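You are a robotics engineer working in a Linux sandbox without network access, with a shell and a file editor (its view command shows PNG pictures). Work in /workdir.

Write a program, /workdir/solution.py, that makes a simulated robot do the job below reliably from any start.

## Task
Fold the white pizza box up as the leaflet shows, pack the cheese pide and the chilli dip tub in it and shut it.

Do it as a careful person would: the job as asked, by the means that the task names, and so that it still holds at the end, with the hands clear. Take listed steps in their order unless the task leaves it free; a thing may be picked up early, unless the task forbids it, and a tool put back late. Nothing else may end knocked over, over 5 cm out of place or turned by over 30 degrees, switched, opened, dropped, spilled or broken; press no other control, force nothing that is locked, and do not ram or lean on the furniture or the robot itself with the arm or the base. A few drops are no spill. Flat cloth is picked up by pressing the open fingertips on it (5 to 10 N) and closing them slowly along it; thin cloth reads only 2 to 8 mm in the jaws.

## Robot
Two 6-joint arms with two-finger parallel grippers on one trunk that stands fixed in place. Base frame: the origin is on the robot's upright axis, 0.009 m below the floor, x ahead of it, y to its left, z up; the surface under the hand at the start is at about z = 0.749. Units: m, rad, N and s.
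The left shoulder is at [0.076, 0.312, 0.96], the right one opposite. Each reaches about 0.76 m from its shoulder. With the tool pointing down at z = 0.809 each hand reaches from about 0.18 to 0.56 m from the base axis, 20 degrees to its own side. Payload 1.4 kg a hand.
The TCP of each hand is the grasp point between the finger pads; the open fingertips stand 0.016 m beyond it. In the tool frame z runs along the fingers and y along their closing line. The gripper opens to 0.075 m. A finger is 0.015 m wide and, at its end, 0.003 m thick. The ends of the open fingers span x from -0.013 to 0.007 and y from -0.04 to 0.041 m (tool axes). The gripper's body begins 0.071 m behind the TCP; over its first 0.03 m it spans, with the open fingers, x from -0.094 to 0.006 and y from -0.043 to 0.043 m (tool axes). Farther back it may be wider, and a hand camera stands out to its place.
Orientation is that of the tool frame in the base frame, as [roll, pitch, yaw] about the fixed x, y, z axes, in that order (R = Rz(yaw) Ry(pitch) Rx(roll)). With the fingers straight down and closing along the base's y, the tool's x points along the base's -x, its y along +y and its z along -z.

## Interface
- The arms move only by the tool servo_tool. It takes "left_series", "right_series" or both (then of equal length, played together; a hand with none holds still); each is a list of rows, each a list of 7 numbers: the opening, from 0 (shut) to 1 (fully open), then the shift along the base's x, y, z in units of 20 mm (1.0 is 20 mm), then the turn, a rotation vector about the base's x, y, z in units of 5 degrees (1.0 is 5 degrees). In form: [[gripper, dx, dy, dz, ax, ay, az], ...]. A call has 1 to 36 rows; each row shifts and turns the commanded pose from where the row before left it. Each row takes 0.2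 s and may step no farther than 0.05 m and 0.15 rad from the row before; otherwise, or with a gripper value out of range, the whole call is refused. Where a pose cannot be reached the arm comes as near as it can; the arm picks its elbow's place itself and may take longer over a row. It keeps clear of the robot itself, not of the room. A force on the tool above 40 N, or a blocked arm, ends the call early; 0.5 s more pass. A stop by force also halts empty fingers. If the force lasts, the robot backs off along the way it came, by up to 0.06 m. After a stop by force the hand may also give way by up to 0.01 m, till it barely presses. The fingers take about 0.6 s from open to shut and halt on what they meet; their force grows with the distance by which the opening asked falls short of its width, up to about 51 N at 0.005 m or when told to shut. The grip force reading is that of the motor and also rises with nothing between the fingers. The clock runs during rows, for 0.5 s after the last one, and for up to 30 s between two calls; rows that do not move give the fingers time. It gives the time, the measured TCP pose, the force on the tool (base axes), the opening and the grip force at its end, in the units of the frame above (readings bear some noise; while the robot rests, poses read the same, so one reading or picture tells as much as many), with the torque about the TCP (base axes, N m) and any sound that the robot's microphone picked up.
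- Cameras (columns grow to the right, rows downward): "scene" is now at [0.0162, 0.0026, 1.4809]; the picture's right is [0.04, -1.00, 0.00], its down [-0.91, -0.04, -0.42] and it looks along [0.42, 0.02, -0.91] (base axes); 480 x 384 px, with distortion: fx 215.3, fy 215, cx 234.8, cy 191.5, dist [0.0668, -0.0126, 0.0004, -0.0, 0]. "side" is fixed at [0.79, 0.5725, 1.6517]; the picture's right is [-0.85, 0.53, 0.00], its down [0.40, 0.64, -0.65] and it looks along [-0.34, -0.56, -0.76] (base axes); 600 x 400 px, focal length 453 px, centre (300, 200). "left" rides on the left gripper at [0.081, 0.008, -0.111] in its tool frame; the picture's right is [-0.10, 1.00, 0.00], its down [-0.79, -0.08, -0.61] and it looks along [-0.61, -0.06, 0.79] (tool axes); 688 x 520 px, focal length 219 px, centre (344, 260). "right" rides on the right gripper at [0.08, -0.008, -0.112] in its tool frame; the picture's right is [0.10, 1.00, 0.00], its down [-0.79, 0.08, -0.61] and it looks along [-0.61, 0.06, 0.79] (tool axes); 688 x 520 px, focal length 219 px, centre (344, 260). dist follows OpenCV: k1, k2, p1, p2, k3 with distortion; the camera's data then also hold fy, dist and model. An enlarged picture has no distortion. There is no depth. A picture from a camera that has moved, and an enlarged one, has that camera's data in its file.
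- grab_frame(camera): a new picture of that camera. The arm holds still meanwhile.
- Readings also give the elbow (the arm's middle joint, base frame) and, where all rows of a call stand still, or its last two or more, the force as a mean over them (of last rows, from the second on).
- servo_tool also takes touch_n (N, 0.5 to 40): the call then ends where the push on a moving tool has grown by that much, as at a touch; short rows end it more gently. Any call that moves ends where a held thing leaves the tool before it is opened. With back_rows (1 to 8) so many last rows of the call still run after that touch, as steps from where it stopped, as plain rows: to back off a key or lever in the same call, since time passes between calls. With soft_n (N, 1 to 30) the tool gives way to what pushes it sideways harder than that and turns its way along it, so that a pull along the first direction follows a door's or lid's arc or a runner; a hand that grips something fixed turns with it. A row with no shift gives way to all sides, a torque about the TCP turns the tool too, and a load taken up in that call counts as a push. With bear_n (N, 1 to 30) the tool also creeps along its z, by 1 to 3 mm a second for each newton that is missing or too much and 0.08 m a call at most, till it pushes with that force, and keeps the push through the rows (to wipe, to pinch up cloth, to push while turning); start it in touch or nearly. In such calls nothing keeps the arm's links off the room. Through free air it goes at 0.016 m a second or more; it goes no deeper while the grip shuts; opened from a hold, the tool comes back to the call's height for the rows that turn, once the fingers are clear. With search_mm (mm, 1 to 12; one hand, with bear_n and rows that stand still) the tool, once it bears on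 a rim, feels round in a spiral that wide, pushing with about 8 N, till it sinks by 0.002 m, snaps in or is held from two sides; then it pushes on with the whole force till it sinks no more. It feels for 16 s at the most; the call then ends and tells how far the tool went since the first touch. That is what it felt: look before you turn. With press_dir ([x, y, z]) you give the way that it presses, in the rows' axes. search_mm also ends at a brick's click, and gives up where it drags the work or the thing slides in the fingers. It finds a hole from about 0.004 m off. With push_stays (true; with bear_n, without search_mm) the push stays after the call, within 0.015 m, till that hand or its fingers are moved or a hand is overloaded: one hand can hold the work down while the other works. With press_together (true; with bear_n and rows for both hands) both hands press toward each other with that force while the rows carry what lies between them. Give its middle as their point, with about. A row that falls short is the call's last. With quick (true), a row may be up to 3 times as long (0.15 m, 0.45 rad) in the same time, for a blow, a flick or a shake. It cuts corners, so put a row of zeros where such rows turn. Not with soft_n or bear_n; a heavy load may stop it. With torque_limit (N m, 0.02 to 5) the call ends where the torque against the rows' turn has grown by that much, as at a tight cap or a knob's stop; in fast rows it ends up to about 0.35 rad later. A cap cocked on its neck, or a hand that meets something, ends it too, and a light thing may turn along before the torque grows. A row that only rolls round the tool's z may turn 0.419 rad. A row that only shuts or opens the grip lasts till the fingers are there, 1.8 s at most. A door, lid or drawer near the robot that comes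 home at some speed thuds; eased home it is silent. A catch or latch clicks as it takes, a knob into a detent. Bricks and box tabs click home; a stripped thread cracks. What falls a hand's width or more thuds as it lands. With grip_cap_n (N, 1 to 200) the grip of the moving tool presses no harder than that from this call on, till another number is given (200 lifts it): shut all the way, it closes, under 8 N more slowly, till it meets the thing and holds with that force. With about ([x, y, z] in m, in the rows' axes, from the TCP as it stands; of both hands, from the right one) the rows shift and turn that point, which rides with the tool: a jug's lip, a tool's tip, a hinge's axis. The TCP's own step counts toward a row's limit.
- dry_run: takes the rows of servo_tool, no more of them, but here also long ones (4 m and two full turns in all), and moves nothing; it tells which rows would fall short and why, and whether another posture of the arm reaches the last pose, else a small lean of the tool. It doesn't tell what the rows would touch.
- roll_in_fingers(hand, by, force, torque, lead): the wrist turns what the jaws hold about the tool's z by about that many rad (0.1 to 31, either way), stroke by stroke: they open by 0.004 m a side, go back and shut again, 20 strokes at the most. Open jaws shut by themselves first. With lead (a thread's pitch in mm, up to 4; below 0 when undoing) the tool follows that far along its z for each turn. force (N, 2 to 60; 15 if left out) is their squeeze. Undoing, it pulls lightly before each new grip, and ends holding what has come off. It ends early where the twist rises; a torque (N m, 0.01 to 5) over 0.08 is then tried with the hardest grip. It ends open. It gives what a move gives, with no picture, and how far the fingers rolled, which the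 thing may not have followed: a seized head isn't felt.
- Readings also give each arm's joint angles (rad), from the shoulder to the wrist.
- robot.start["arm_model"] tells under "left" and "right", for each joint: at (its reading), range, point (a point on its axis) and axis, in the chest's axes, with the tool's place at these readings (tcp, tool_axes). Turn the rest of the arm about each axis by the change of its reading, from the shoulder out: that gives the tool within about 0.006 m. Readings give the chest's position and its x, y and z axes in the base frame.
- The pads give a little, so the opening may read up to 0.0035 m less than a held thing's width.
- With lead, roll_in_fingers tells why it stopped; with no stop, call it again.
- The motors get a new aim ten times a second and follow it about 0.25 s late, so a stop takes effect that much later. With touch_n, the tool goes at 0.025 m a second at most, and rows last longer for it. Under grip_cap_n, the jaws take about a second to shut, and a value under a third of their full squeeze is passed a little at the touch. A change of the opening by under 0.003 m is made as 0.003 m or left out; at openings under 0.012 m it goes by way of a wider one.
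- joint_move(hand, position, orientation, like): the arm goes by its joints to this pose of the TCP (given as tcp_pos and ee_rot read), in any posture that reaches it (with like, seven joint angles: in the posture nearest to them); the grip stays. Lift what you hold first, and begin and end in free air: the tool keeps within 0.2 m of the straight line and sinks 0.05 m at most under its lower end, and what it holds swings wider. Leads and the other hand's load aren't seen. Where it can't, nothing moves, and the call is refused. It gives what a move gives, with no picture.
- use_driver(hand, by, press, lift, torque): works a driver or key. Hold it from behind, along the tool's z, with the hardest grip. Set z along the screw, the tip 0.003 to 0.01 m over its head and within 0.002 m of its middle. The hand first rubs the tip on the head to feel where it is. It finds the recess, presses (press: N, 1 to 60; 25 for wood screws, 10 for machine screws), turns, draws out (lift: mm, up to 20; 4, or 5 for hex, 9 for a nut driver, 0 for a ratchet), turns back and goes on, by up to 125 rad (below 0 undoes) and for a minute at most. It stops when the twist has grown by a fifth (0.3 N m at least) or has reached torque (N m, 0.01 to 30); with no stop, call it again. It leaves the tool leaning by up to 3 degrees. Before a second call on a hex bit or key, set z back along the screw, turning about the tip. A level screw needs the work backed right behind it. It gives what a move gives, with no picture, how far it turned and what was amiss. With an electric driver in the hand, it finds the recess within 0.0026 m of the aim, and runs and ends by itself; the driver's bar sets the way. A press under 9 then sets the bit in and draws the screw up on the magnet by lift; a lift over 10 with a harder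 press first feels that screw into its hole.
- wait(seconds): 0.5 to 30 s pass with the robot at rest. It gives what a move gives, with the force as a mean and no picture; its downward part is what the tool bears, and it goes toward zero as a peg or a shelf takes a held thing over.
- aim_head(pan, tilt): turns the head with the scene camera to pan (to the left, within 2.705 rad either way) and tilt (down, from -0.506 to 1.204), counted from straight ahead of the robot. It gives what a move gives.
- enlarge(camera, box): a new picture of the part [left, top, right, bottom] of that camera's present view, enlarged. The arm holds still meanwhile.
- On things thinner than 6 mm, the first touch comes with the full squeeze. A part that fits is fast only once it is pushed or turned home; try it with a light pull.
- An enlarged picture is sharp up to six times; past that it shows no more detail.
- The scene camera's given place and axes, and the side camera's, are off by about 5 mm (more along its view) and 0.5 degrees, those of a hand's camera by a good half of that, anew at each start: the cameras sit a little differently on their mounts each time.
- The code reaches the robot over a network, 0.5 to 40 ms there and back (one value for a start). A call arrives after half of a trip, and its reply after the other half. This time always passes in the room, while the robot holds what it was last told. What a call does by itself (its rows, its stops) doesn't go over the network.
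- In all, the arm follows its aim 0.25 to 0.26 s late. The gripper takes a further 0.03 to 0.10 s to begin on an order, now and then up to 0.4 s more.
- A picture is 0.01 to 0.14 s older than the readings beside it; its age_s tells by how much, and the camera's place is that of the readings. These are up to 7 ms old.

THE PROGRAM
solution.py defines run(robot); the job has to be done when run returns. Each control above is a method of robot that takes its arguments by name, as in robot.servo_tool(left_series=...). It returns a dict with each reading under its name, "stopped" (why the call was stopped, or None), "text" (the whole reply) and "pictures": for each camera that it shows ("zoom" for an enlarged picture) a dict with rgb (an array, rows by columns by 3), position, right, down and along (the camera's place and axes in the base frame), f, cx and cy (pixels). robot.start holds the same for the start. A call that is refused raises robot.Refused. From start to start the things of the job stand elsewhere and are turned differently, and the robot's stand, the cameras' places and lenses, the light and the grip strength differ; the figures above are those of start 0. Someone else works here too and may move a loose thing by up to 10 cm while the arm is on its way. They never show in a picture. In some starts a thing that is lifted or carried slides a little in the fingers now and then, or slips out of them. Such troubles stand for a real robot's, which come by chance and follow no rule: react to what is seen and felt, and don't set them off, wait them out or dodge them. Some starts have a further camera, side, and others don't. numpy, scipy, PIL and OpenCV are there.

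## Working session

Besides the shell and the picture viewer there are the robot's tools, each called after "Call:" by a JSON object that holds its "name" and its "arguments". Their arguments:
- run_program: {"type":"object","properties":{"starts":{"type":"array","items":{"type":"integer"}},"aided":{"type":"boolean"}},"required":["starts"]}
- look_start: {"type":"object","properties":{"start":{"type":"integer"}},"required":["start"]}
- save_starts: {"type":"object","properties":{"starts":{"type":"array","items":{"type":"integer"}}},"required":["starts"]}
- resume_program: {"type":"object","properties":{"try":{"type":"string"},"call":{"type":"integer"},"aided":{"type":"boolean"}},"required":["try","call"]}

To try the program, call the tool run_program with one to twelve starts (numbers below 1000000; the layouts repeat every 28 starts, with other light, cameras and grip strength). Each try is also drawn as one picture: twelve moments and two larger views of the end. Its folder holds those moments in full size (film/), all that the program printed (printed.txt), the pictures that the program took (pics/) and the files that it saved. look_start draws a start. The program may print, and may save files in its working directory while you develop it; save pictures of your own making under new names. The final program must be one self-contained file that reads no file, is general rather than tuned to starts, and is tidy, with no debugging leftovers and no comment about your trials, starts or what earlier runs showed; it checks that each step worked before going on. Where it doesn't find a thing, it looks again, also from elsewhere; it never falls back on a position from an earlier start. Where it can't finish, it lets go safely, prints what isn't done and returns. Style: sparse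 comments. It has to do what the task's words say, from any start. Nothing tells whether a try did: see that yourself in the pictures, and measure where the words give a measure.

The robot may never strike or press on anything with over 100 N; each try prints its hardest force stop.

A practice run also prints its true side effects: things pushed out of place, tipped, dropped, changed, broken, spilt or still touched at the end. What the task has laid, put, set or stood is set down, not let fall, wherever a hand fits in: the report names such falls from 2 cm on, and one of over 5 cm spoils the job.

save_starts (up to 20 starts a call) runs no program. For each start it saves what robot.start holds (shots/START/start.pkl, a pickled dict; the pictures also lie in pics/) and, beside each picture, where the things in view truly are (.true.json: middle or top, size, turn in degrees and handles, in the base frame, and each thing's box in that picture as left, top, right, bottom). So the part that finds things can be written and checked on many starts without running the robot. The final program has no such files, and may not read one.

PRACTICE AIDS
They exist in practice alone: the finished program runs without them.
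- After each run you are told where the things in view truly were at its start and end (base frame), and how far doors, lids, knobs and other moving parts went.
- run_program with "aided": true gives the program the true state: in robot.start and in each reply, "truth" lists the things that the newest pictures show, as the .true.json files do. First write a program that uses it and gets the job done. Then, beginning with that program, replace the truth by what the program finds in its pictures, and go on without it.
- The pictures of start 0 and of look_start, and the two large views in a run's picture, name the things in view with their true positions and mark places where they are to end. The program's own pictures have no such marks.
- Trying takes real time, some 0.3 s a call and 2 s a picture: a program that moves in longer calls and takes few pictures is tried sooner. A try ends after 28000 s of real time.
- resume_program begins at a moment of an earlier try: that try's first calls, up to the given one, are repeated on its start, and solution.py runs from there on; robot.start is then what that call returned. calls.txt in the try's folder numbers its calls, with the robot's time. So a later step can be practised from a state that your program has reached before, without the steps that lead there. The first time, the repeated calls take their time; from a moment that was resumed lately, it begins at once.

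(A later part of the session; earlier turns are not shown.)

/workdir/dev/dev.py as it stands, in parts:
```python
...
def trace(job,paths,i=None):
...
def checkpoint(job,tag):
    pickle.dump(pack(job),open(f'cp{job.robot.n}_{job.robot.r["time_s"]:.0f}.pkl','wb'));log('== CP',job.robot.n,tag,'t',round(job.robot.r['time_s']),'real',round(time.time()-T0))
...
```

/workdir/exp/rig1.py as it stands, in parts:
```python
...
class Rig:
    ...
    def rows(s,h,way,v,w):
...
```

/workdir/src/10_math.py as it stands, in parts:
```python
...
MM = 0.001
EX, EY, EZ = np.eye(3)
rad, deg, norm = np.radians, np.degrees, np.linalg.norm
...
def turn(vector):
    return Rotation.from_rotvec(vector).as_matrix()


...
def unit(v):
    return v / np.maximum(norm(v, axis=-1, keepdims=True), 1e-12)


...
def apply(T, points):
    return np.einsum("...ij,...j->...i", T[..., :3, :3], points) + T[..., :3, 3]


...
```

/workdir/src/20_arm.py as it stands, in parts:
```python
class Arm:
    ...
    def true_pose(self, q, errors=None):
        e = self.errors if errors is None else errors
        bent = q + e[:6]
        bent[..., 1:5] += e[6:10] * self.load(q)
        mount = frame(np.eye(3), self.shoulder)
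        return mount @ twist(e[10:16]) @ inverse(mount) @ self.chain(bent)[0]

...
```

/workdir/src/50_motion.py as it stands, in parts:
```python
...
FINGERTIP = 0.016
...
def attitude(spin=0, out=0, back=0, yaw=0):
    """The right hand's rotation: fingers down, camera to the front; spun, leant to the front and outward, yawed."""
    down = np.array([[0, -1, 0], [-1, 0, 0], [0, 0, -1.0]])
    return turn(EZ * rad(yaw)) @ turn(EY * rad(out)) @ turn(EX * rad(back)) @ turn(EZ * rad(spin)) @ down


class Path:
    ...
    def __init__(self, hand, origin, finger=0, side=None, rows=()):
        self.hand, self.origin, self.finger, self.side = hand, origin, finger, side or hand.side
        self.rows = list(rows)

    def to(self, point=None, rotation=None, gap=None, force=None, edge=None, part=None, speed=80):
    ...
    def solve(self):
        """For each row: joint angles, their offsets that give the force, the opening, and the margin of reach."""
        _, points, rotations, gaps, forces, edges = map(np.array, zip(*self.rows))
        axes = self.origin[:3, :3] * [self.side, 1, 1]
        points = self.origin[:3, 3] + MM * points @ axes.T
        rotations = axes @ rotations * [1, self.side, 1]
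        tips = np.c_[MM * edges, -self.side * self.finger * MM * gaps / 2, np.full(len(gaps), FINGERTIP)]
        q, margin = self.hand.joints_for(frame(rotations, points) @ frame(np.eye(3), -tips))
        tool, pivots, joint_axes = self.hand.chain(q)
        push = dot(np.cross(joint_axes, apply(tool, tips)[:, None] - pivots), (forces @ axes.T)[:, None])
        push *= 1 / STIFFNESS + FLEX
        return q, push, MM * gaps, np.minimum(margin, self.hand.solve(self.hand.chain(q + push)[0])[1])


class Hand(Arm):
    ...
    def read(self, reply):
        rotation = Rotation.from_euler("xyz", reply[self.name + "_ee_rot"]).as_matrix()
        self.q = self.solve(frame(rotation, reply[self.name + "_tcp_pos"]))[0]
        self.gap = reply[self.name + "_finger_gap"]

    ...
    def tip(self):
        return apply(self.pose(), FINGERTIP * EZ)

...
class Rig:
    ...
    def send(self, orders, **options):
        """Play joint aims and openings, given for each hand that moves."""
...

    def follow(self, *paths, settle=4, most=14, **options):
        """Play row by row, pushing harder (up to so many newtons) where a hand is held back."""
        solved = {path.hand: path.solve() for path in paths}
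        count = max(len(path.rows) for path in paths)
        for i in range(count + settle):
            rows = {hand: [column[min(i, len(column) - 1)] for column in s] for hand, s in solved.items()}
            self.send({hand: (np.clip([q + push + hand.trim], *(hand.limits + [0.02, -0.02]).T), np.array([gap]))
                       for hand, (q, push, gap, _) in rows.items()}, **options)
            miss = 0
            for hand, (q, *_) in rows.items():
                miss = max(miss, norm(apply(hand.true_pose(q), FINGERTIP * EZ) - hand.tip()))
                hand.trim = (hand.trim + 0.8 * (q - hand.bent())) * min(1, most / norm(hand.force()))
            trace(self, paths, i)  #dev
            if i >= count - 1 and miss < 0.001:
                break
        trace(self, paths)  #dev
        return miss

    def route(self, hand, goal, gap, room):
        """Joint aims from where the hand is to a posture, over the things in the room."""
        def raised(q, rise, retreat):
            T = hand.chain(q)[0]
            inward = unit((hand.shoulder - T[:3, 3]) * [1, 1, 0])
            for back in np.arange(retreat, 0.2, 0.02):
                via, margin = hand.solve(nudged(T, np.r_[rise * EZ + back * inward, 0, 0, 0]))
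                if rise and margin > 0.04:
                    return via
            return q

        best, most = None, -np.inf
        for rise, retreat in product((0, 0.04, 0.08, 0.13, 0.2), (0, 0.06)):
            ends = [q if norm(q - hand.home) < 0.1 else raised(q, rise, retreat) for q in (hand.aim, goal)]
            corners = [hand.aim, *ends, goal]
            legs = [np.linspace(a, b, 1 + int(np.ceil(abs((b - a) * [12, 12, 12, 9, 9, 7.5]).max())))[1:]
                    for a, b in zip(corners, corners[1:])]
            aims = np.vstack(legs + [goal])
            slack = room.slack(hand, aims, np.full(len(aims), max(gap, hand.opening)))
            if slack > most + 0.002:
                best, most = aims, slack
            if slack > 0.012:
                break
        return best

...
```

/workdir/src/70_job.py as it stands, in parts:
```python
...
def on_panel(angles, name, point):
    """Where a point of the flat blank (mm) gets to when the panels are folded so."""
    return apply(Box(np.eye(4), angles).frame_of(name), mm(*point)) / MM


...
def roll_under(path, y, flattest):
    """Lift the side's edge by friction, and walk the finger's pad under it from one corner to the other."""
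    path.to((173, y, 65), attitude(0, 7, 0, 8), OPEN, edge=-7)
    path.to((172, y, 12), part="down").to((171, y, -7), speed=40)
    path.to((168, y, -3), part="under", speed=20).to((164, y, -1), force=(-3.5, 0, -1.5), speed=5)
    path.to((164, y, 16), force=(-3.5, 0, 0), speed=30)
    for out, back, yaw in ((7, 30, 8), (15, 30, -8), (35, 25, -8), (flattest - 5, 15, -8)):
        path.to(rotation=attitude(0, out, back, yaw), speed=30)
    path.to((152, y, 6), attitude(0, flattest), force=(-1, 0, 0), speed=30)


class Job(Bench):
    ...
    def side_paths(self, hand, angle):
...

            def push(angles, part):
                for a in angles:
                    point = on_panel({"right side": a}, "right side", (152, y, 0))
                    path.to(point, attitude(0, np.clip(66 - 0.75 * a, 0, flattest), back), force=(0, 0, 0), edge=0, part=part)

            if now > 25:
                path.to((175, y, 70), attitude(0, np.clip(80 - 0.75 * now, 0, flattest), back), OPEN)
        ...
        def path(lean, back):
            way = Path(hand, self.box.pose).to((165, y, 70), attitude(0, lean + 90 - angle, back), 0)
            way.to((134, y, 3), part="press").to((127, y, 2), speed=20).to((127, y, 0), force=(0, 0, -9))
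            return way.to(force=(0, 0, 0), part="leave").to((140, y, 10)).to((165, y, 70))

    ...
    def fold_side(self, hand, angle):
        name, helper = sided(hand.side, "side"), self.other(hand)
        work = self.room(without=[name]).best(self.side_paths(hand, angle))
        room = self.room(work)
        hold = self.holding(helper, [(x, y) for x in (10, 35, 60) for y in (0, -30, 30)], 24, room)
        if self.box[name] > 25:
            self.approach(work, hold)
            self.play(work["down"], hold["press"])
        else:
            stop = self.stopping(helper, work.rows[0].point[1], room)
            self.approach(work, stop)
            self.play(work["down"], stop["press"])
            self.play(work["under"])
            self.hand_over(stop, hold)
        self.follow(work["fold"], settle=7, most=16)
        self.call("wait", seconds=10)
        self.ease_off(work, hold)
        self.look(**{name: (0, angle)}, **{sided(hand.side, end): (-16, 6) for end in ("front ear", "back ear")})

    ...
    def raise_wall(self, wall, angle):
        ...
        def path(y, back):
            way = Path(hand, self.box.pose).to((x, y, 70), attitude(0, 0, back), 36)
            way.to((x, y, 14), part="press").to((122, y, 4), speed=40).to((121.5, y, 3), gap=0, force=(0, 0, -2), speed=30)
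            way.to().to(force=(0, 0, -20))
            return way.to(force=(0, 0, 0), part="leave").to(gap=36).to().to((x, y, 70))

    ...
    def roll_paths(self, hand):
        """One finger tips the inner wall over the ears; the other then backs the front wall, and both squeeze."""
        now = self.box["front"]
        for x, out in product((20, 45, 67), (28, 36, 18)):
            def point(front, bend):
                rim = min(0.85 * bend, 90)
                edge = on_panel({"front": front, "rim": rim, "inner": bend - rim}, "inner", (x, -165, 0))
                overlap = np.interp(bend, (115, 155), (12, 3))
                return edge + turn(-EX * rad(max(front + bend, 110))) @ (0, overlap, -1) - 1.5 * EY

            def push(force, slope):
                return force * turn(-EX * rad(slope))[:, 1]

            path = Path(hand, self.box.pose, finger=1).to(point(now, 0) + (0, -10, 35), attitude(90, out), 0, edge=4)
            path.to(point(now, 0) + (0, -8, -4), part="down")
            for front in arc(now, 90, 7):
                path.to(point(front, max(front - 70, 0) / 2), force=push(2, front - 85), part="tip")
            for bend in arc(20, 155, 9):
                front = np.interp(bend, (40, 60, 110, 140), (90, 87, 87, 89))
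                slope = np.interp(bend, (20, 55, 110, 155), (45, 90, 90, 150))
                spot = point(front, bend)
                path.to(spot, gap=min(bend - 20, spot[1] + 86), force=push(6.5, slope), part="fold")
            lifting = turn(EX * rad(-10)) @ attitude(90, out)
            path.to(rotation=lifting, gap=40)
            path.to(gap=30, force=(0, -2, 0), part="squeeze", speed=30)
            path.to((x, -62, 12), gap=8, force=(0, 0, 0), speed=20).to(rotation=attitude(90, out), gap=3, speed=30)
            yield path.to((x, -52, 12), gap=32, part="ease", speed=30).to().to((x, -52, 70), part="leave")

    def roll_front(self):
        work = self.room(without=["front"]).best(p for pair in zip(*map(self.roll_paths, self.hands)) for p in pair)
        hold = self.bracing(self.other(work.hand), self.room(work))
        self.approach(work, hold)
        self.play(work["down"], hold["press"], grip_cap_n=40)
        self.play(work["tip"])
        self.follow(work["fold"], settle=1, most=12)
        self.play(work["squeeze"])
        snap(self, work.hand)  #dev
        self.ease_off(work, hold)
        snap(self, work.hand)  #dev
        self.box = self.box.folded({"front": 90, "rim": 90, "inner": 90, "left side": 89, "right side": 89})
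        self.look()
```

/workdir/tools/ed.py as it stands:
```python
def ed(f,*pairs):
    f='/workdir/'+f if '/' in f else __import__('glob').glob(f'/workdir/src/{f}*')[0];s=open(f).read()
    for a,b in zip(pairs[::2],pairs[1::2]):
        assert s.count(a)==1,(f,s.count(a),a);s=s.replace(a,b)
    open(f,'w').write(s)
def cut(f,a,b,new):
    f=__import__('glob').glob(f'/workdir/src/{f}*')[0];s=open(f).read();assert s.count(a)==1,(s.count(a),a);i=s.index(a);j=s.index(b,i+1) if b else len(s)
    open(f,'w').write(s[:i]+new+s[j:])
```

Call:
{"name": "resume_program", "arguments": {"try": "030_start25", "call": 295, "aided": true}}

```text
start 25: the program ran to its end; ended at 680 s after 47 calls; force stops 0; side effects: none; picture: runs/032_start25/film.png
truly, at the start (base frame, m): white pizza box middle [0.47, -0.112, 0.747], turned -96.0 degrees; cheese pide middle [0.39, 0.215, 0.763], turned -36.0 degrees; white pizza box inside top [0.471, -0.112, 0.749], turned -96.0 degrees; chilli dip tub middle [0.371, -0.325, 0.762], turned -95.0 degrees; white pizza box right front ear middle [0.359, -0.246, 0.747], turned to -0.0 degrees (shut 90.0, open 0.0); white pizza box left front ear middle [0.388, 0.041, 0.747], turned to -0.0 degrees (shut 90.0, open 0.0); white pizza box inner wall middle [0.325, -0.097, 0.747], turned to 0.0 degrees (shut 90.0, open 0.0); white pizza box right side middle [0.455, -0.256, 0.747], turned to 0.0 degrees (shut 90.0, open 0.0); white pizza box wall top middle [0.35, -0.1, 0.747], turned to -0.0 degrees (shut 90.0, open 0.0); white pizza box front wall middle [0.376, -0.103, 0.747], turned to -0.0 degrees (shut 90.0, open 0.0); white pizza box left side middle [0.484, 0.031, 0.747], turned to 0.0 degrees (shut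 90.0, open 0.0); pide board middle [0.39, 0.215, 0.749], turned -124.0 degrees; white pizza box right back ear middle [0.548, -0.265, 0.747], turned to 0.0 degrees (shut 90.0, open 0.0); white pizza box back wall middle [0.563, -0.122, 0.747], turned to -0.0 degrees (shut 90.0, open 0.0); white pizza box left back ear middle [0.578, 0.021, 0.747], turned to 0.0 degrees (shut 90.0, open 0.0); white pizza box right lid wing middle [0.641, -0.265, 0.747], turned to 0.0 degrees (shut 90.0, open 0.0)
truly, at the end (base frame, m): white pizza box middle [0.441, -0.047, 0.747], turned -116.0 degrees; cheese pide middle [0.39, 0.215, 0.763], turned -36.0 degrees; white pizza box inside top [0.442, -0.048, 0.749], turned -116.0 degrees; chilli dip tub middle [0.41, -0.376, 0.762], turned -96.0 degrees; pide board middle [0.39, 0.215, 0.749], turned -124.0 degrees; white pizza box right side middle [0.386, -0.157, 0.77], turned to 86.6 degrees (shut 90.0, open 0.0)
truly, parts that move: white pizza box right front ear turns from 90 (shut) to 0 (open) degrees: -0 at the start, -0 to 122.6 on the way, 90.3 at the end; white pizza box left front ear turns from 90 (shut) to 0 (open) degrees: -0 at the start, -0 to 108.4 on the way, 88.3 at the end; white pizza box inner wall turns from 90 (shut) to 0 (open) degrees: 0 at the start, 0 to 12 on the way, 1.5 at the end; white pizza box right side turns from 90 (shut) to 0 (open) degrees: 0 at the start, 0 to 91.4 on the way, 86.6 at the end; white pizza box wall top turns from 90 (shut) to 0 (open) degrees: -0 at the start, -0 to 93.4 on the way, 53.4 at the end; white pizza box front wall turns from 90 (shut) to 0 (open) degrees: -0 at the start, -0 to 91.9 on the way, 52.4 at the end; white pizza box left side turns from 90 (shut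) to 0 (open) degrees: 0 at the start, 0 to 91.7 on the way, 84 at the end; white pizza box right back ear turns from 90 (shut) to 0 (open) degrees: 0 at the start, 0 to 92.6 on the way, 92.1 at the end
```

```bash
cd /workdir && tools/fine
```

```text
resume /workdir/runs/030_start25/cp295_603.pkl
 sight left 228 0.9
 l.down (19 -155 48) e(-1 3 2) F(-1 0 -1) r.press (120 10 3) e(-2 2 0) F(0 0 -20) g2 RS=91
 l.tip (17 -68 86) e(-3 3 2) F(0 2 0) front=90 rim=5 inner=4
 0 l.fold (18 -64 85) e(-2 3 2) F(0 3 -2) rim=8 inner=6
 1 l.fold (20 -63 79) e(0 0 -3) F(1 4 -3) rim=11 inner=9 RF=96
 2 l.fold (20 -61 79) e(0 -3 -1) F(1 3 -5) rim=12 inner=10 RF=101 LF=93
 3 l.fold (21 -62 76) e(1 -9 -1) F(0 3 -6) rim=12 inner=9 RF=105 LF=94
 4 l.fold (24 -67 67) e(4 -17 -7) F(0 3 -6) rim=10 inner=8 RF=108 LF=94
 5 l.fold (24 -67 64) e(4 -19 -7) F(0 4 -6) rim=11 inner=8 RF=111 LF=95
 6 l.fold (25 -67 64) e(5 -22 -3) F(-1 6 -9) g40 rim=12 inner=8 RF=114 LF=96
 7 l.fold (25 -67 63) e(5 -25 1) F(-4 9 -13) rim=15 inner=8 RF=119 LF=96 box+[ 2 -1 0 -1 0]
 8 l.fold (25 -58 58) e(5 -17 1) F(-5 9 -15) rim=47 inner=12 RF=122 LS=80 LF=100 box+[ 2 -1 0 -1 0]
 9 l.fold (25 -57 58) e(5 -18 6) F(-7 8 -18) rim=50 inner=12 RF=123 LS=81 LF=100 box+[ 2 -1 0 -1 0]
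 10 l.fold (24 -54 54) e(4 -15 8) F(-8 7 -19) rim=66 inner=11 RF=122 LS=84 LF=105 box+[ 2 -1 0 -1 0]
 11 l.fold (23 -54 54) e(3 -15 14) F(-9 7 -22) rim=68 inner=11 RF=118 LS=84 LF=105 box+[ 2 -1 0 -1 0]
 12 l.fold (22 -54 54) e(2 -15 19) F(-11 5 -25) rim=70 inner=11 RF=115 LS=85 LF=105 box+[ 2 -1 0 -1 0]
 13 l.fold (22 -55 50) e(2 -15 20) F(-11 3 -26) g47 rim=72 inner=11 RF=111 LS=85 LF=106 box+[ 2 -1 0 -1 0]
 14 l.fold (21 -55 47) e(1 -14 23) F(-12 2 -27) g44 rim=89 inner=6 RF=108 LS=91 LF=108 box+[ 2 -1 0 -1 0]
 15 l.fold (20 -55 47) e(0 -11 29) F(-14 2 -29) g44 rim=90 inner=6 RF=108 LS=91 LF=108 box+[ 2 -1 0 -1 0]
 16 l.fold (20 -55 47) e(0 -7 34) F(-15 1 -31) rim=90 inner=6 RF=108 LS=91 LF=108 box+[ 2 -1 0 -1 0]
 17 l.fold (20 -55 47) e(0 -7 34) F(-13 -2 -28) rim=90 inner=6 RF=107 LS=92 LF=108 box+[ 2 -1 0 -1 0]
 18 l.fold (20 -54 47) e(0 -7 34) F(-12 -3 -26) rim=91 inner=6 RF=107 LS=92 LF=108 box+[ 2 -1 0 -1 0]
 19 l.fold (19 -54 47) e(-1 -7 34) F(-13 -3 -27) rim=91 inner=6 RF=107 LS=92 LF=108 box+[ 2 -1 0 -1 0]
 l.fold (19 -54 47) e(-1 -7 34) F(-13 -3 -27) rim=91 inner=6 RF=107 LS=92 LF=108 box+[ 2 -1 0 -1 0]
 l.squeeze (20 -58 50) e(0 4 38) F(-12 5 -21) rim=93 inner=2 RF=98 LF=102
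 l.ease (19 -30 52) e(-1 22 40) F(-12 4 -20) rim=87 RF=91 LS=89 LF=98
 l.leave (21 -48 68) e(1 4 -2) F(0 0 0) front=74 rim=73 inner=4 LS=84 LF=88
 r.leave (126 7 66) e(2 -1 -4) F(0 0 2) RS=87
 look 330 225/368 [437. -51.] -117 [-4. -1.] front=90/74 rim=90/73 inner=90/4 RS=88/86 RF=91/90 RB=92/93 LS=82/84 LF=89/88 LB=90/89
== CP 330 rolled t 649 real 67
 sight right 237 2.9
 r.down (120 -35 21) e(-2 -1 1) F(0 1 -1) front=53 rim=53 inner=2 box+[ 74 33 0 -17 0]
 r.grip (122 -33 20) e(0 1 0) F(0 0 1) g2 
 r.fold (116 -43 96) e(-7 21 -3) F(0 -3 -2) g2 back=47 lid=2 box+[-30 23 56 2 49]
 r.ease (120 -35 21) e(-3 -1 1) F(0 1 0) g2 back=20 lid=0 box+[ 30 -20 -56 -1 -49]
 r.leave (124 -37 66) e(2 -3 -4) F(1 0 2) 
 look 342 188/251 [427. -43.] -117 [-14. 4.] front=83/52 rim=90/53 inner=90/2 back=27/20 RS=86/87 RF=91/90 RB=91/92 LS=83/84 LF=89/88 LB=89/89
== CP 342 back t 680 real 100
```

```bash
cd /workdir && python3 - <<'E'
exec(open('tools/ed.py').read())
cut('50','    def follow(','    def route','''    def follow(self, path, most):
        """Play row by row, pushing harder (up to so many newtons) while the hand lags. Tells if it got to the end."""
        hand, (q, push, gaps, _) = path.hand, path.solve()
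        i = stalls = extra = 0
        while i < len(q) and stalls < 8:
            force = path.axes @ path.rows[i].force
            extra = np.clip(extra, -norm(force), most - norm(force))
            hand.trim = push[i] * extra / norm(force)
            self.send({hand: (np.clip([q[i] + push[i] + hand.trim], *(hand.limits + [0.02, -0.02]).T), gaps[[i]])})
            trace(self, [path], i)  #dev
            lag = (apply(hand.true_pose(q[i]), FINGERTIP * EZ) - hand.tip()) @ unit(force) / MM
            extra += np.clip((0.35 + 0.15 * stalls) * lag, -3, 3)
            i, stalls = (i + 1, 0) if lag < (4 if i < len(q) - 1 else 0.8) else (i, stalls + 1)
        trace(self, [path])  #dev
        return i >= len(q) - 1

''')
ed('50','''        self.rows = list(rows)
''','''        self.rows, self.axes = list(rows), origin[:3, :3] * [self.side, 1, 1]
''','''        axes = self.origin[:3, :3] * [self.side, 1, 1]
''','','points @ axes.T','points @ self.axes.T','rotations = axes @','rotations = self.axes @','forces @ axes.T','forces @ self.axes.T')
ed('70','''slope = np.interp(bend, (20, 55, 110, 155), (45, 90, 90, 150))''','''slope = bend + np.interp(bend, (40, 60, 85, 115, 155), (15, 20, 15, -10, 0))''',
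'self.follow(work["fold"], settle=1, most=12)','self.follow(work["fold"], 16)',
'self.follow(work["fold"], settle=7, most=16)','self.follow(work["fold"], 23)',
'''            def push(angles, part):
                for a in angles:
                    point = on_panel({"right side": a}, "right side", (152, y, 0))
                    path.to(point, attitude(0, np.clip(66 - 0.75 * a, 0, flattest), back), force=(0, 0, 0), edge=0, part=part)
''','''            def push(angles, part):
                for a in angles:
                    point = on_panel({"right side": a}, "right side", (155, y, 0))
                    force = np.interp(a, (15, 130, 150), (2, 4, 16)) * (part == "fold") * turn(-EY * rad(a))[:, 2]
                    path.to(point, attitude(0, np.clip(66 - 0.75 * a, 0, flattest), back), force=force, edge=0, part=part)
''','path.to((152, y, 6), attitude(0, flattest)','path.to((154, y, 7), attitude(0, flattest)')
E
tools/rebuild; tools/fk 25 runs/030_start25/cp295*
```

```text
 plan left 9 #0 plan right 6 #0 == CP 323 rolled t 31 real 0 plan left 10 #6 == CP 332 back t 43 real 0 
```

Call:
{"name": "resume_program", "arguments": {"try": "030_start25", "call": 295, "aided": true}}

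```text
start 25: the program ran to its end; ended at 677 s after 45 calls; force stops 0; side effects: none; picture: runs/033_start25/film.png
truly, at the start (base frame, m): white pizza box middle [0.47, -0.112, 0.747], turned -96.0 degrees; cheese pide middle [0.39, 0.215, 0.763], turned -36.0 degrees; white pizza box inside top [0.471, -0.112, 0.749], turned -96.0 degrees; chilli dip tub middle [0.371, -0.325, 0.762], turned -95.0 degrees; white pizza box right front ear middle [0.359, -0.246, 0.747], turned to -0.0 degrees (shut 90.0, open 0.0); white pizza box left front ear middle [0.388, 0.041, 0.747], turned to -0.0 degrees (shut 90.0, open 0.0); white pizza box inner wall middle [0.325, -0.097, 0.747], turned to 0.0 degrees (shut 90.0, open 0.0); white pizza box right side middle [0.455, -0.256, 0.747], turned to 0.0 degrees (shut 90.0, open 0.0); white pizza box wall top middle [0.35, -0.1, 0.747], turned to -0.0 degrees (shut 90.0, open 0.0); white pizza box front wall middle [0.376, -0.103, 0.747], turned to -0.0 degrees (shut 90.0, open 0.0); white pizza box left side middle [0.484, 0.031, 0.747], turned to 0.0 degrees (shut 90.0, open 0.0); pide board middle [0.39, 0.215, 0.749], turned -124.0 degrees; white pizza box right back ear middle [0.548, -0.265, 0.747], turned to 0.0 degrees (shut 90.0, open 0.0); white pizza box back wall middle [0.563, -0.122, 0.747], turned to -0.0 degrees (shut 90.0, open 0.0); white pizza box left back ear middle [0.578, 0.021, 0.747], turned to 0.0 degrees (shut 90.0, open 0.0); white pizza box right lid wing middle [0.641, -0.265, 0.747], turned to 0.0 degrees (shut 90.0, open 0.0)
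truly, at the end (base frame, m): white pizza box middle [0.464, -0.076, 0.747], turned -119.0 degrees; cheese pide middle [0.39, 0.215, 0.763], turned -36.0 degrees; white pizza box inside top [0.465, -0.076, 0.749], turned -119.0 degrees; chilli dip tub middle [0.41, -0.376, 0.762], turned -96.0 degrees; pide board middle [0.39, 0.215, 0.749], turned -124.0 degrees; white pizza box right side middle [0.404, -0.183, 0.77], turned to 86.5 degrees (shut 90.0, open 0.0); white pizza box right lid wing middle [0.555, -0.28, 0.787], turned to 0.8 degrees (shut 90.0, open 0.0); white pizza box right front ear middle [0.358, -0.125, 0.771], turned to 90.3 degrees (shut 90.0, open 0.0); white pizza box right back ear middle [0.475, -0.194, 0.771], turned to 92.1 degrees (shut 90.0, open 0.0)
truly, parts that move: white pizza box right front ear turns from 90 (shut) to 0 (open) degrees: -0 at the start, -0 to 115.4 on the way, 90.3 at the end; white pizza box left front ear turns from 90 (shut) to 0 (open) degrees: -0 at the start, -0 to 96.7 on the way, 90.3 at the end; white pizza box inner wall turns from 90 (shut) to 0 (open) degrees: 0 at the start, 0 to 12.9 on the way, 1.5 at the end; white pizza box right side turns from 90 (shut) to 0 (open) degrees: 0 at the start, 0 to 90.3 on the way, 86.5 at the end; white pizza box wall top turns from 90 (shut) to 0 (open) degrees: -0 at the start, -0 to 30.8 on the way, 13.2 at the end; white pizza box front wall turns from 90 (shut) to 0 (open) degrees: -0 at the start, -0 to 91.6 on the way, 52.2 at the end; white pizza box left side turns from 90 (shut) to 0 (open) degrees: 0 at the start, 0 to 77.4 on the way, 77.3 at the end; white pizza box right back ear turns from 90 (shut) to 0 (open) degrees: 0 at the start, 0 to 92.6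 on the way, 92.1 at the end
```

```bash
cd /workdir && tools/fine
```

```text
resume /workdir/runs/030_start25/cp295_603.pkl
 sight left 218 0.8
 l.down (19 -156 48) e(-1 2 1) F(0 0 -1) r.press (120 10 3) e(-1 2 0) F(0 0 -20) g2 RS=90
 l.tip (18 -68 85) e(-2 3 1) F(1 1 0) front=90 rim=5 inner=4
 0 l.fold (18 -56 82) e(-2 7 0) F(0 4 -3) rim=15 inner=12 RF=103 LF=93
 1 l.fold (18 -55 83) e(-2 3 3) F(0 3 -4) rim=16 inner=11 RF=109 LF=94
 2 l.fold (18 -53 82) e(-2 0 4) F(-1 3 -5) rim=18 inner=12 RF=110 LF=95
 3 l.fold (18 -49 79) e(-2 1 5) F(-1 3 -6) rim=25 inner=13 RF=110 LF=95 box+[ 2 -1 0 -1 0]
 4 l.fold (18 -51 73) e(-2 -3 2) F(0 2 -7) rim=30 inner=11 RF=111 LF=96 box+[ 2 -1 0 -1 0]
 5 l.fold (19 -57 66) e(-1 -12 0) F(0 1 -9) rim=30 inner=9 RF=111 LF=96 box+[ 2 -1 0 -1 0]
 6 l.fold (26 -70 49) e(6 -28 -13) F(1 1 -6) rim=19 RF=103 LF=94 box+[ 2 -1 0 -1 0]
 7 l.fold (27 -71 49) e(7 -31 -8) F(-1 2 -6) rim=20 RF=104 LF=94 box+[ 2 -1 0 -1 0]
 8 l.fold (28 -71 48) e(8 -32 -3) F(-2 3 -6) rim=20 RF=104 LF=94 box+[ 2 -1 0 -1 0]
 9 l.fold (28 -72 48) e(8 -33 2) F(-3 4 -6) g46 rim=20 RF=104 LF=94 box+[ 2 -1 0 -1 0]
 10 l.fold (28 -72 48) e(8 -32 7) F(-4 5 -8) rim=20 RF=106 LF=94 box+[ 2 -1 0 -1 0]
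 11 l.fold (28 -73 44) e(8 -33 8) F(-4 5 -10) rim=20 RF=110 LF=95 box+[ 2 -1 0 -1 0]
 12 l.fold (27 -73 44) e(7 -33 14) F(-5 5 -12) rim=20 RF=111 LF=95 box+[ 2 -1 0 -1 0]
 13 l.fold (26 -74 41) e(6 -33 17) F(-6 5 -13) rim=21 RF=112 LF=95 box+[ 2 -1 0 -1 0]
 14 l.fold (24 -75 37) e(4 -31 19) F(-6 6 -14) rim=22 inner=6 RF=112 LF=95 box+[ 2 -1 0 -1 0]
 15 l.fold (22 -77 31) e(2 -29 18) F(-5 5 -13) rim=22 inner=6 RF=112 LF=95 box+[ 2 -1 0 -1 0]
 16 l.fold (21 -79 29) e(1 -31 16) F(-4 4 -10) g38 rim=28 inner=6 RF=114 LF=96 box+[ 2 -1 0 -1 0]
 17 l.fold (21 -81 31) e(1 -33 18) F(-3 4 -9) rim=31 inner=8 RF=115 LF=97 box+[ 2 -1 0 -1 0]
 l.fold (21 -81 31) e(1 -33 18) F(-3 4 -9) rim=31 inner=8 RF=115 LF=97 box+[ 2 -1 0 -1 0]
 l.squeeze (18 -79 22) e(-2 -17 10) F(-2 3 -7) rim=22 inner=5 RF=108 LF=95
 l.ease (19 -78 21) e(-1 -26 9) F(-3 4 -8) rim=25 RF=115 box+[ 2 -1 0 -1 0]
 l.leave (21 -67 60) e(1 -15 -10) F(1 2 2) front=89 rim=17 inner=3 RF=91 LF=91
 r.leave (125 7 67) e(1 -1 -3) F(0 0 2) front=58 rim=14 RS=87 box+[ 47 -14 0 -7 0]
 look 328 230/331 [459. -80.] -120 [-4. -1.] front=87/58 rim=90/14 inner=90/2 RS=87/86 RF=90/90 RB=92/92 LS=88/77 LF=88/90 LB=86/89
== CP 328 rolled t 646 real 63
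 sight right 159 1.3
 r.down (121 -33 21) e(-1 1 1) F(0 0 1) front=52 box+[ 47 19 0 -12 0]
 r.grip (121 -34 20) e(-1 0 0) F(0 0 1) g2 
 r.fold (117 -42 95) e(-5 22 -3) F(0 -4 -2) g2 back=46 lid=3 box+[-31 25 56 3 49]
 r.ease (120 -33 21) e(-3 1 1) F(1 0 1) g2 back=20 lid=0 box+[ 32 -22 -56 -2 -49]
 r.leave (124 -35 65) e(1 -1 -5) F(1 -1 3) 
 look 340 206/340 [461. -77.] -119 [-3. -1.] front=87/52 rim=90/13 inner=90/2 back=20/20 RS=87/86 RF=89/90 RB=92/92 LS=86/77 LF=90/90 LB=86/89
== CP 340 back t 677 real 93
```

```bash
cd /workdir && python3 - <<'E'
exec(open('tools/ed.py').read())
ed('50','''lag < (4 if i < len(q) - 1 else 0.8)''','''lag < (1.5 if i < len(q) - 1 else 0.8)''')
ed('70','''                slope = bend + np.interp(bend, (40, 60, 85, 115, 155), (15, 20, 15, -10, 0))
''','','force=push(6.5, slope)','force=push(7, bend - 2)','front = np.interp(bend, (40, 60, 110, 140), (90, 87, 87, 89))','front = np.interp(bend, (60, 90), (91, 89.5))')
E
tools/build <<'E'
def script(job,resumed):
    job.roll_front()
    checkpoint(job,'rolled')
    if job.robot.T['inner']['now']>80:
        job.raise_wall('back',55)
        checkpoint(job,'back')
E
```

```text
(no output)
```

Call:
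{"name": "resume_program", "arguments": {"try": "030_start25", "call": 295, "aided": true}}

```text
start 25: the program ran to its end; ended at 658 s after 44 calls; force stops 0; side effects: none; picture: runs/034_start25/film.png
truly, at the start (base frame, m): white pizza box middle [0.47, -0.112, 0.747], turned -96.0 degrees; cheese pide middle [0.39, 0.215, 0.763], turned -36.0 degrees; white pizza box inside top [0.471, -0.112, 0.749], turned -96.0 degrees; chilli dip tub middle [0.371, -0.325, 0.762], turned -95.0 degrees; white pizza box right front ear middle [0.359, -0.246, 0.747], turned to -0.0 degrees (shut 90.0, open 0.0); white pizza box left front ear middle [0.388, 0.041, 0.747], turned to -0.0 degrees (shut 90.0, open 0.0); white pizza box inner wall middle [0.325, -0.097, 0.747], turned to 0.0 degrees (shut 90.0, open 0.0); white pizza box right side middle [0.455, -0.256, 0.747], turned to 0.0 degrees (shut 90.0, open 0.0); white pizza box wall top middle [0.35, -0.1, 0.747], turned to -0.0 degrees (shut 90.0, open 0.0); white pizza box front wall middle [0.376, -0.103, 0.747], turned to -0.0 degrees (shut 90.0, open 0.0); white pizza box left side middle [0.484, 0.031, 0.747], turned to 0.0 degrees (shut 90.0, open 0.0); pide board middle [0.39, 0.215, 0.749], turned -124.0 degrees; white pizza box right back ear middle [0.548, -0.265, 0.747], turned to 0.0 degrees (shut 90.0, open 0.0); white pizza box back wall middle [0.563, -0.122, 0.747], turned to -0.0 degrees (shut 90.0, open 0.0); white pizza box left back ear middle [0.578, 0.021, 0.747], turned to 0.0 degrees (shut 90.0, open 0.0); white pizza box right lid wing middle [0.641, -0.265, 0.747], turned to 0.0 degrees (shut 90.0, open 0.0)
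truly, at the end (base frame, m): white pizza box middle [0.361, -0.081, 0.747], turned -98.0 degrees; cheese pide middle [0.39, 0.215, 0.763], turned -36.0 degrees; white pizza box inside top [0.363, -0.082, 0.749], turned -98.0 degrees; chilli dip tub middle [0.41, -0.376, 0.762], turned -96.0 degrees; white pizza box right side middle [0.343, -0.203, 0.77], turned to 86.6 degrees (shut 90.0, open 0.0); white pizza box right front ear middle [0.28, -0.165, 0.771], turned to 89.6 degrees (shut 90.0, open 0.0); pide board middle [0.39, 0.215, 0.749], turned -124.0 degrees; white pizza box right back ear middle [0.413, -0.188, 0.771], turned to 92.6 degrees (shut 90.0, open 0.0)
truly, parts that move: white pizza box right front ear turns from 90 (shut) to 0 (open) degrees: -0 at the start, -0 to 114.1 on the way, 89.6 at the end; white pizza box left front ear turns from 90 (shut) to 0 (open) degrees: -0 at the start, -0 to 103.7 on the way, 87.5 at the end; white pizza box inner wall turns from 90 (shut) to 0 (open) degrees: 0 at the start, 0 to 110.6 on the way, 55.3 at the end; white pizza box right side turns from 90 (shut) to 0 (open) degrees: 0 at the start, 0 to 90.1 on the way, 86.6 at the end; white pizza box wall top turns from 90 (shut) to 0 (open) degrees: -0 at the start, -0 to 98 on the way, 57.1 at the end; white pizza box front wall turns from 90 (shut) to 0 (open) degrees: -0 at the start, -0 to 91.6 on the way, 52.6 at the end; white pizza box left side turns from 90 (shut) to 0 (open) degrees: 0 at the start, 0 to 91.8 on the way, 84.2 at the end; white pizza box right back ear turns from 90 (shut) to 0 (open) degrees: 0 at the start, 0 to 92.6 on the way, 92.6 at the end
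```

```bash
cd /workdir && tools/fine
```

```text
resume /workdir/runs/030_start25/cp295_603.pkl
 sight left 222 1.3
 l.down (19 -157 47) e(-1 1 1) F(0 0 -1) r.press (120 11 3) e(-1 3 0) F(0 0 -20) g2 RS=90
 l.tip (17 -68 85) e(-3 3 1) F(0 2 0) front=90 rim=5 inner=4
 0 l.fold (18 -61 83) e(-2 5 1) F(0 3 0) rim=11 inner=8 RF=93
 1 l.fold (18 -59 83) e(-2 2 1) F(0 5 -2) rim=12 inner=10 RF=102 LF=93
 2 l.fold (18 -55 83) e(-2 1 3) F(0 4 -3) rim=15 inner=12 RF=108 LF=94
 3 l.fold (18 -52 82) e(-2 -1 5) F(-1 4 -5) rim=18 inner=13 RF=110 LF=95 box+[ 2 0 0 -1 0]
 3 l.fold (18 -49 80) e(-2 3 3) F(0 5 -4) rim=24 inner=13 RF=112 LF=95 box+[ 2 0 0 -1 0]
 4 l.fold (18 -44 78) e(-2 3 5) F(-1 4 -5) rim=28 inner=13 RF=113 LF=96 box+[ 3 0 0 -1 0]
 5 l.fold (18 -39 74) e(-2 5 4) F(0 3 -6) rim=38 inner=13 RF=114 LF=98 box+[ 3 0 0 -1 0]
 6 l.fold (17 -35 70) e(-3 6 6) F(0 2 -6) rim=46 inner=14 RF=113 LS=80 LF=100 box+[ 3 0 0 -2 0]
 6 l.fold (17 -33 67) e(-3 8 2) F(0 2 -5) rim=51 inner=14 RF=113 LS=80 LF=101 box+[ 3 0 0 -2 0]
 7 l.fold (17 -31 64) e(-3 8 4) F(0 1 -6) rim=56 inner=13 RF=110 LS=82 LF=102 box+[ 3 0 0 -2 0]
 8 l.fold (15 -30 60) e(-5 8 5) F(0 0 -6) rim=64 inner=13 RF=106 LS=84 LF=103 box+[ 3 0 0 -2 0]
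 8 l.fold (16 -29 57) e(-4 9 2) F(1 -1 -6) rim=68 inner=13 RF=104 LS=84 LF=104 box+[ 3 0 0 -2 0]
 9 l.fold (15 -30 52) e(-5 7 2) F(1 -2 -6) g48 rim=78 inner=12 LS=87 LF=103 box+[ 3 0 0 -2 0]
 10 l.fold (14 -34 44) e(-6 3 0) F(1 -3 -5) g48 front=86 rim=95 inner=12 LS=91 LF=96 box+[ 3 0 0 -2 0]
 11 l.fold (14 -34 43) e(-6 3 4) F(0 -3 -7) front=86 rim=95 inner=13 LS=91 LF=96 box+[ 3 0 0 -2 0]
 11 l.fold (13 -34 43) e(-7 3 4) F(1 -4 -8) front=86 rim=94 inner=16 LS=91 LF=95 box+[ 3 0 0 -1 0]
 11 l.fold (13 -34 40) e(-7 3 1) F(1 -6 -9) front=86 rim=93 inner=23 LS=92 LF=94 box+[ 3 0 0 -1 0]
 11 l.fold (12 -35 37) e(-8 3 -2) F(2 -6 -9) front=86 rim=92 inner=30 LS=92 LF=93 box+[ 3 0 0 -1 0]
 12 l.fold (13 -47 23) e(-7 -9 -11) F(3 -7 -5) front=88 rim=98 inner=58 LS=91 box+[ 2 0 0 -1 0]
 13 l.fold (14 -49 22) e(-6 -10 -7) F(2 -6 -4) g48 front=89 rim=98 inner=60 LS=91 box+[ 2 0 0 -1 0]
 14 l.fold (15 -50 21) e(-5 -9 -2) F(1 -4 -4) front=89 rim=98 inner=60 LS=91 box+[ 2 0 0 -1 0]
 15 l.fold (15 -46 21) e(-5 -3 3) F(0 -3 -3) front=88 rim=97 inner=56 LS=91
 16 l.fold (15 -46 20) e(-5 1 7) F(-1 -3 -4) front=88 rim=97 inner=56 LS=91
 16 l.fold (15 -49 18) e(-5 -1 5) F(0 -4 -4) front=89 rim=98 inner=60 LS=91
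 17 l.fold (15 -50 17) e(-5 -2 4) F(0 -5 -3) front=89 rim=98 inner=60 LS=91
 18 l.fold (15 -49 17) e(-5 -2 4) F(0 -5 -3) g39 front=89 rim=98 inner=60 LS=91
 18 l.fold (15 -49 17) e(-5 -1 5) F(0 -5 -4) g39 front=89 rim=98 inner=60 LS=91
 18 l.fold (14 -49 17) e(-6 -1 4) F(0 -6 -4) g39 front=89 rim=98 inner=60 LS=91
 18 l.fold (14 -49 17) e(-6 -2 5) F(0 -7 -4) g39 front=89 rim=98 inner=60 LS=91
 18 l.fold (13 -49 18) e(-7 -2 5) F(1 -8 -5) g39 front=89 rim=97 inner=61 LS=91
 18 l.fold (11 -53 18) e(-9 -5 5) F(1 -9 -5) g39 front=89 rim=97 inner=61 LS=91 box+[-4 1 0 1 0]
 l.fold (11 -53 18) e(-9 -5 5) F(1 -9 -5) g39 front=89 rim=97 inner=61 LS=91 box+[-4 1 0 1 0]
 l.squeeze (17 -68 21) e(-3 -6 9) F(-2 2 -5) g9 front=90 rim=69 inner=111
 l.ease (12 -45 19) e(-8 7 7) F(0 0 -2) front=87 rim=72 inner=74 LS=88
 l.leave (18 -52 65) e(-2 0 -5) F(1 0 2) front=53 rim=57 inner=55 LS=84 LF=88
 r.leave (123 6 67) e(0 -2 -3) F(0 0 2) RS=87
 look 339 221/344 [358. -82.] -99 [-3. -1.] front=97/53 rim=91/57 inner=91/55 RS=86/87 RF=92/90 RB=92/93 LS=93/84 LF=89/88 LB=85/89
== CP 339 rolled t 658 real 79
```

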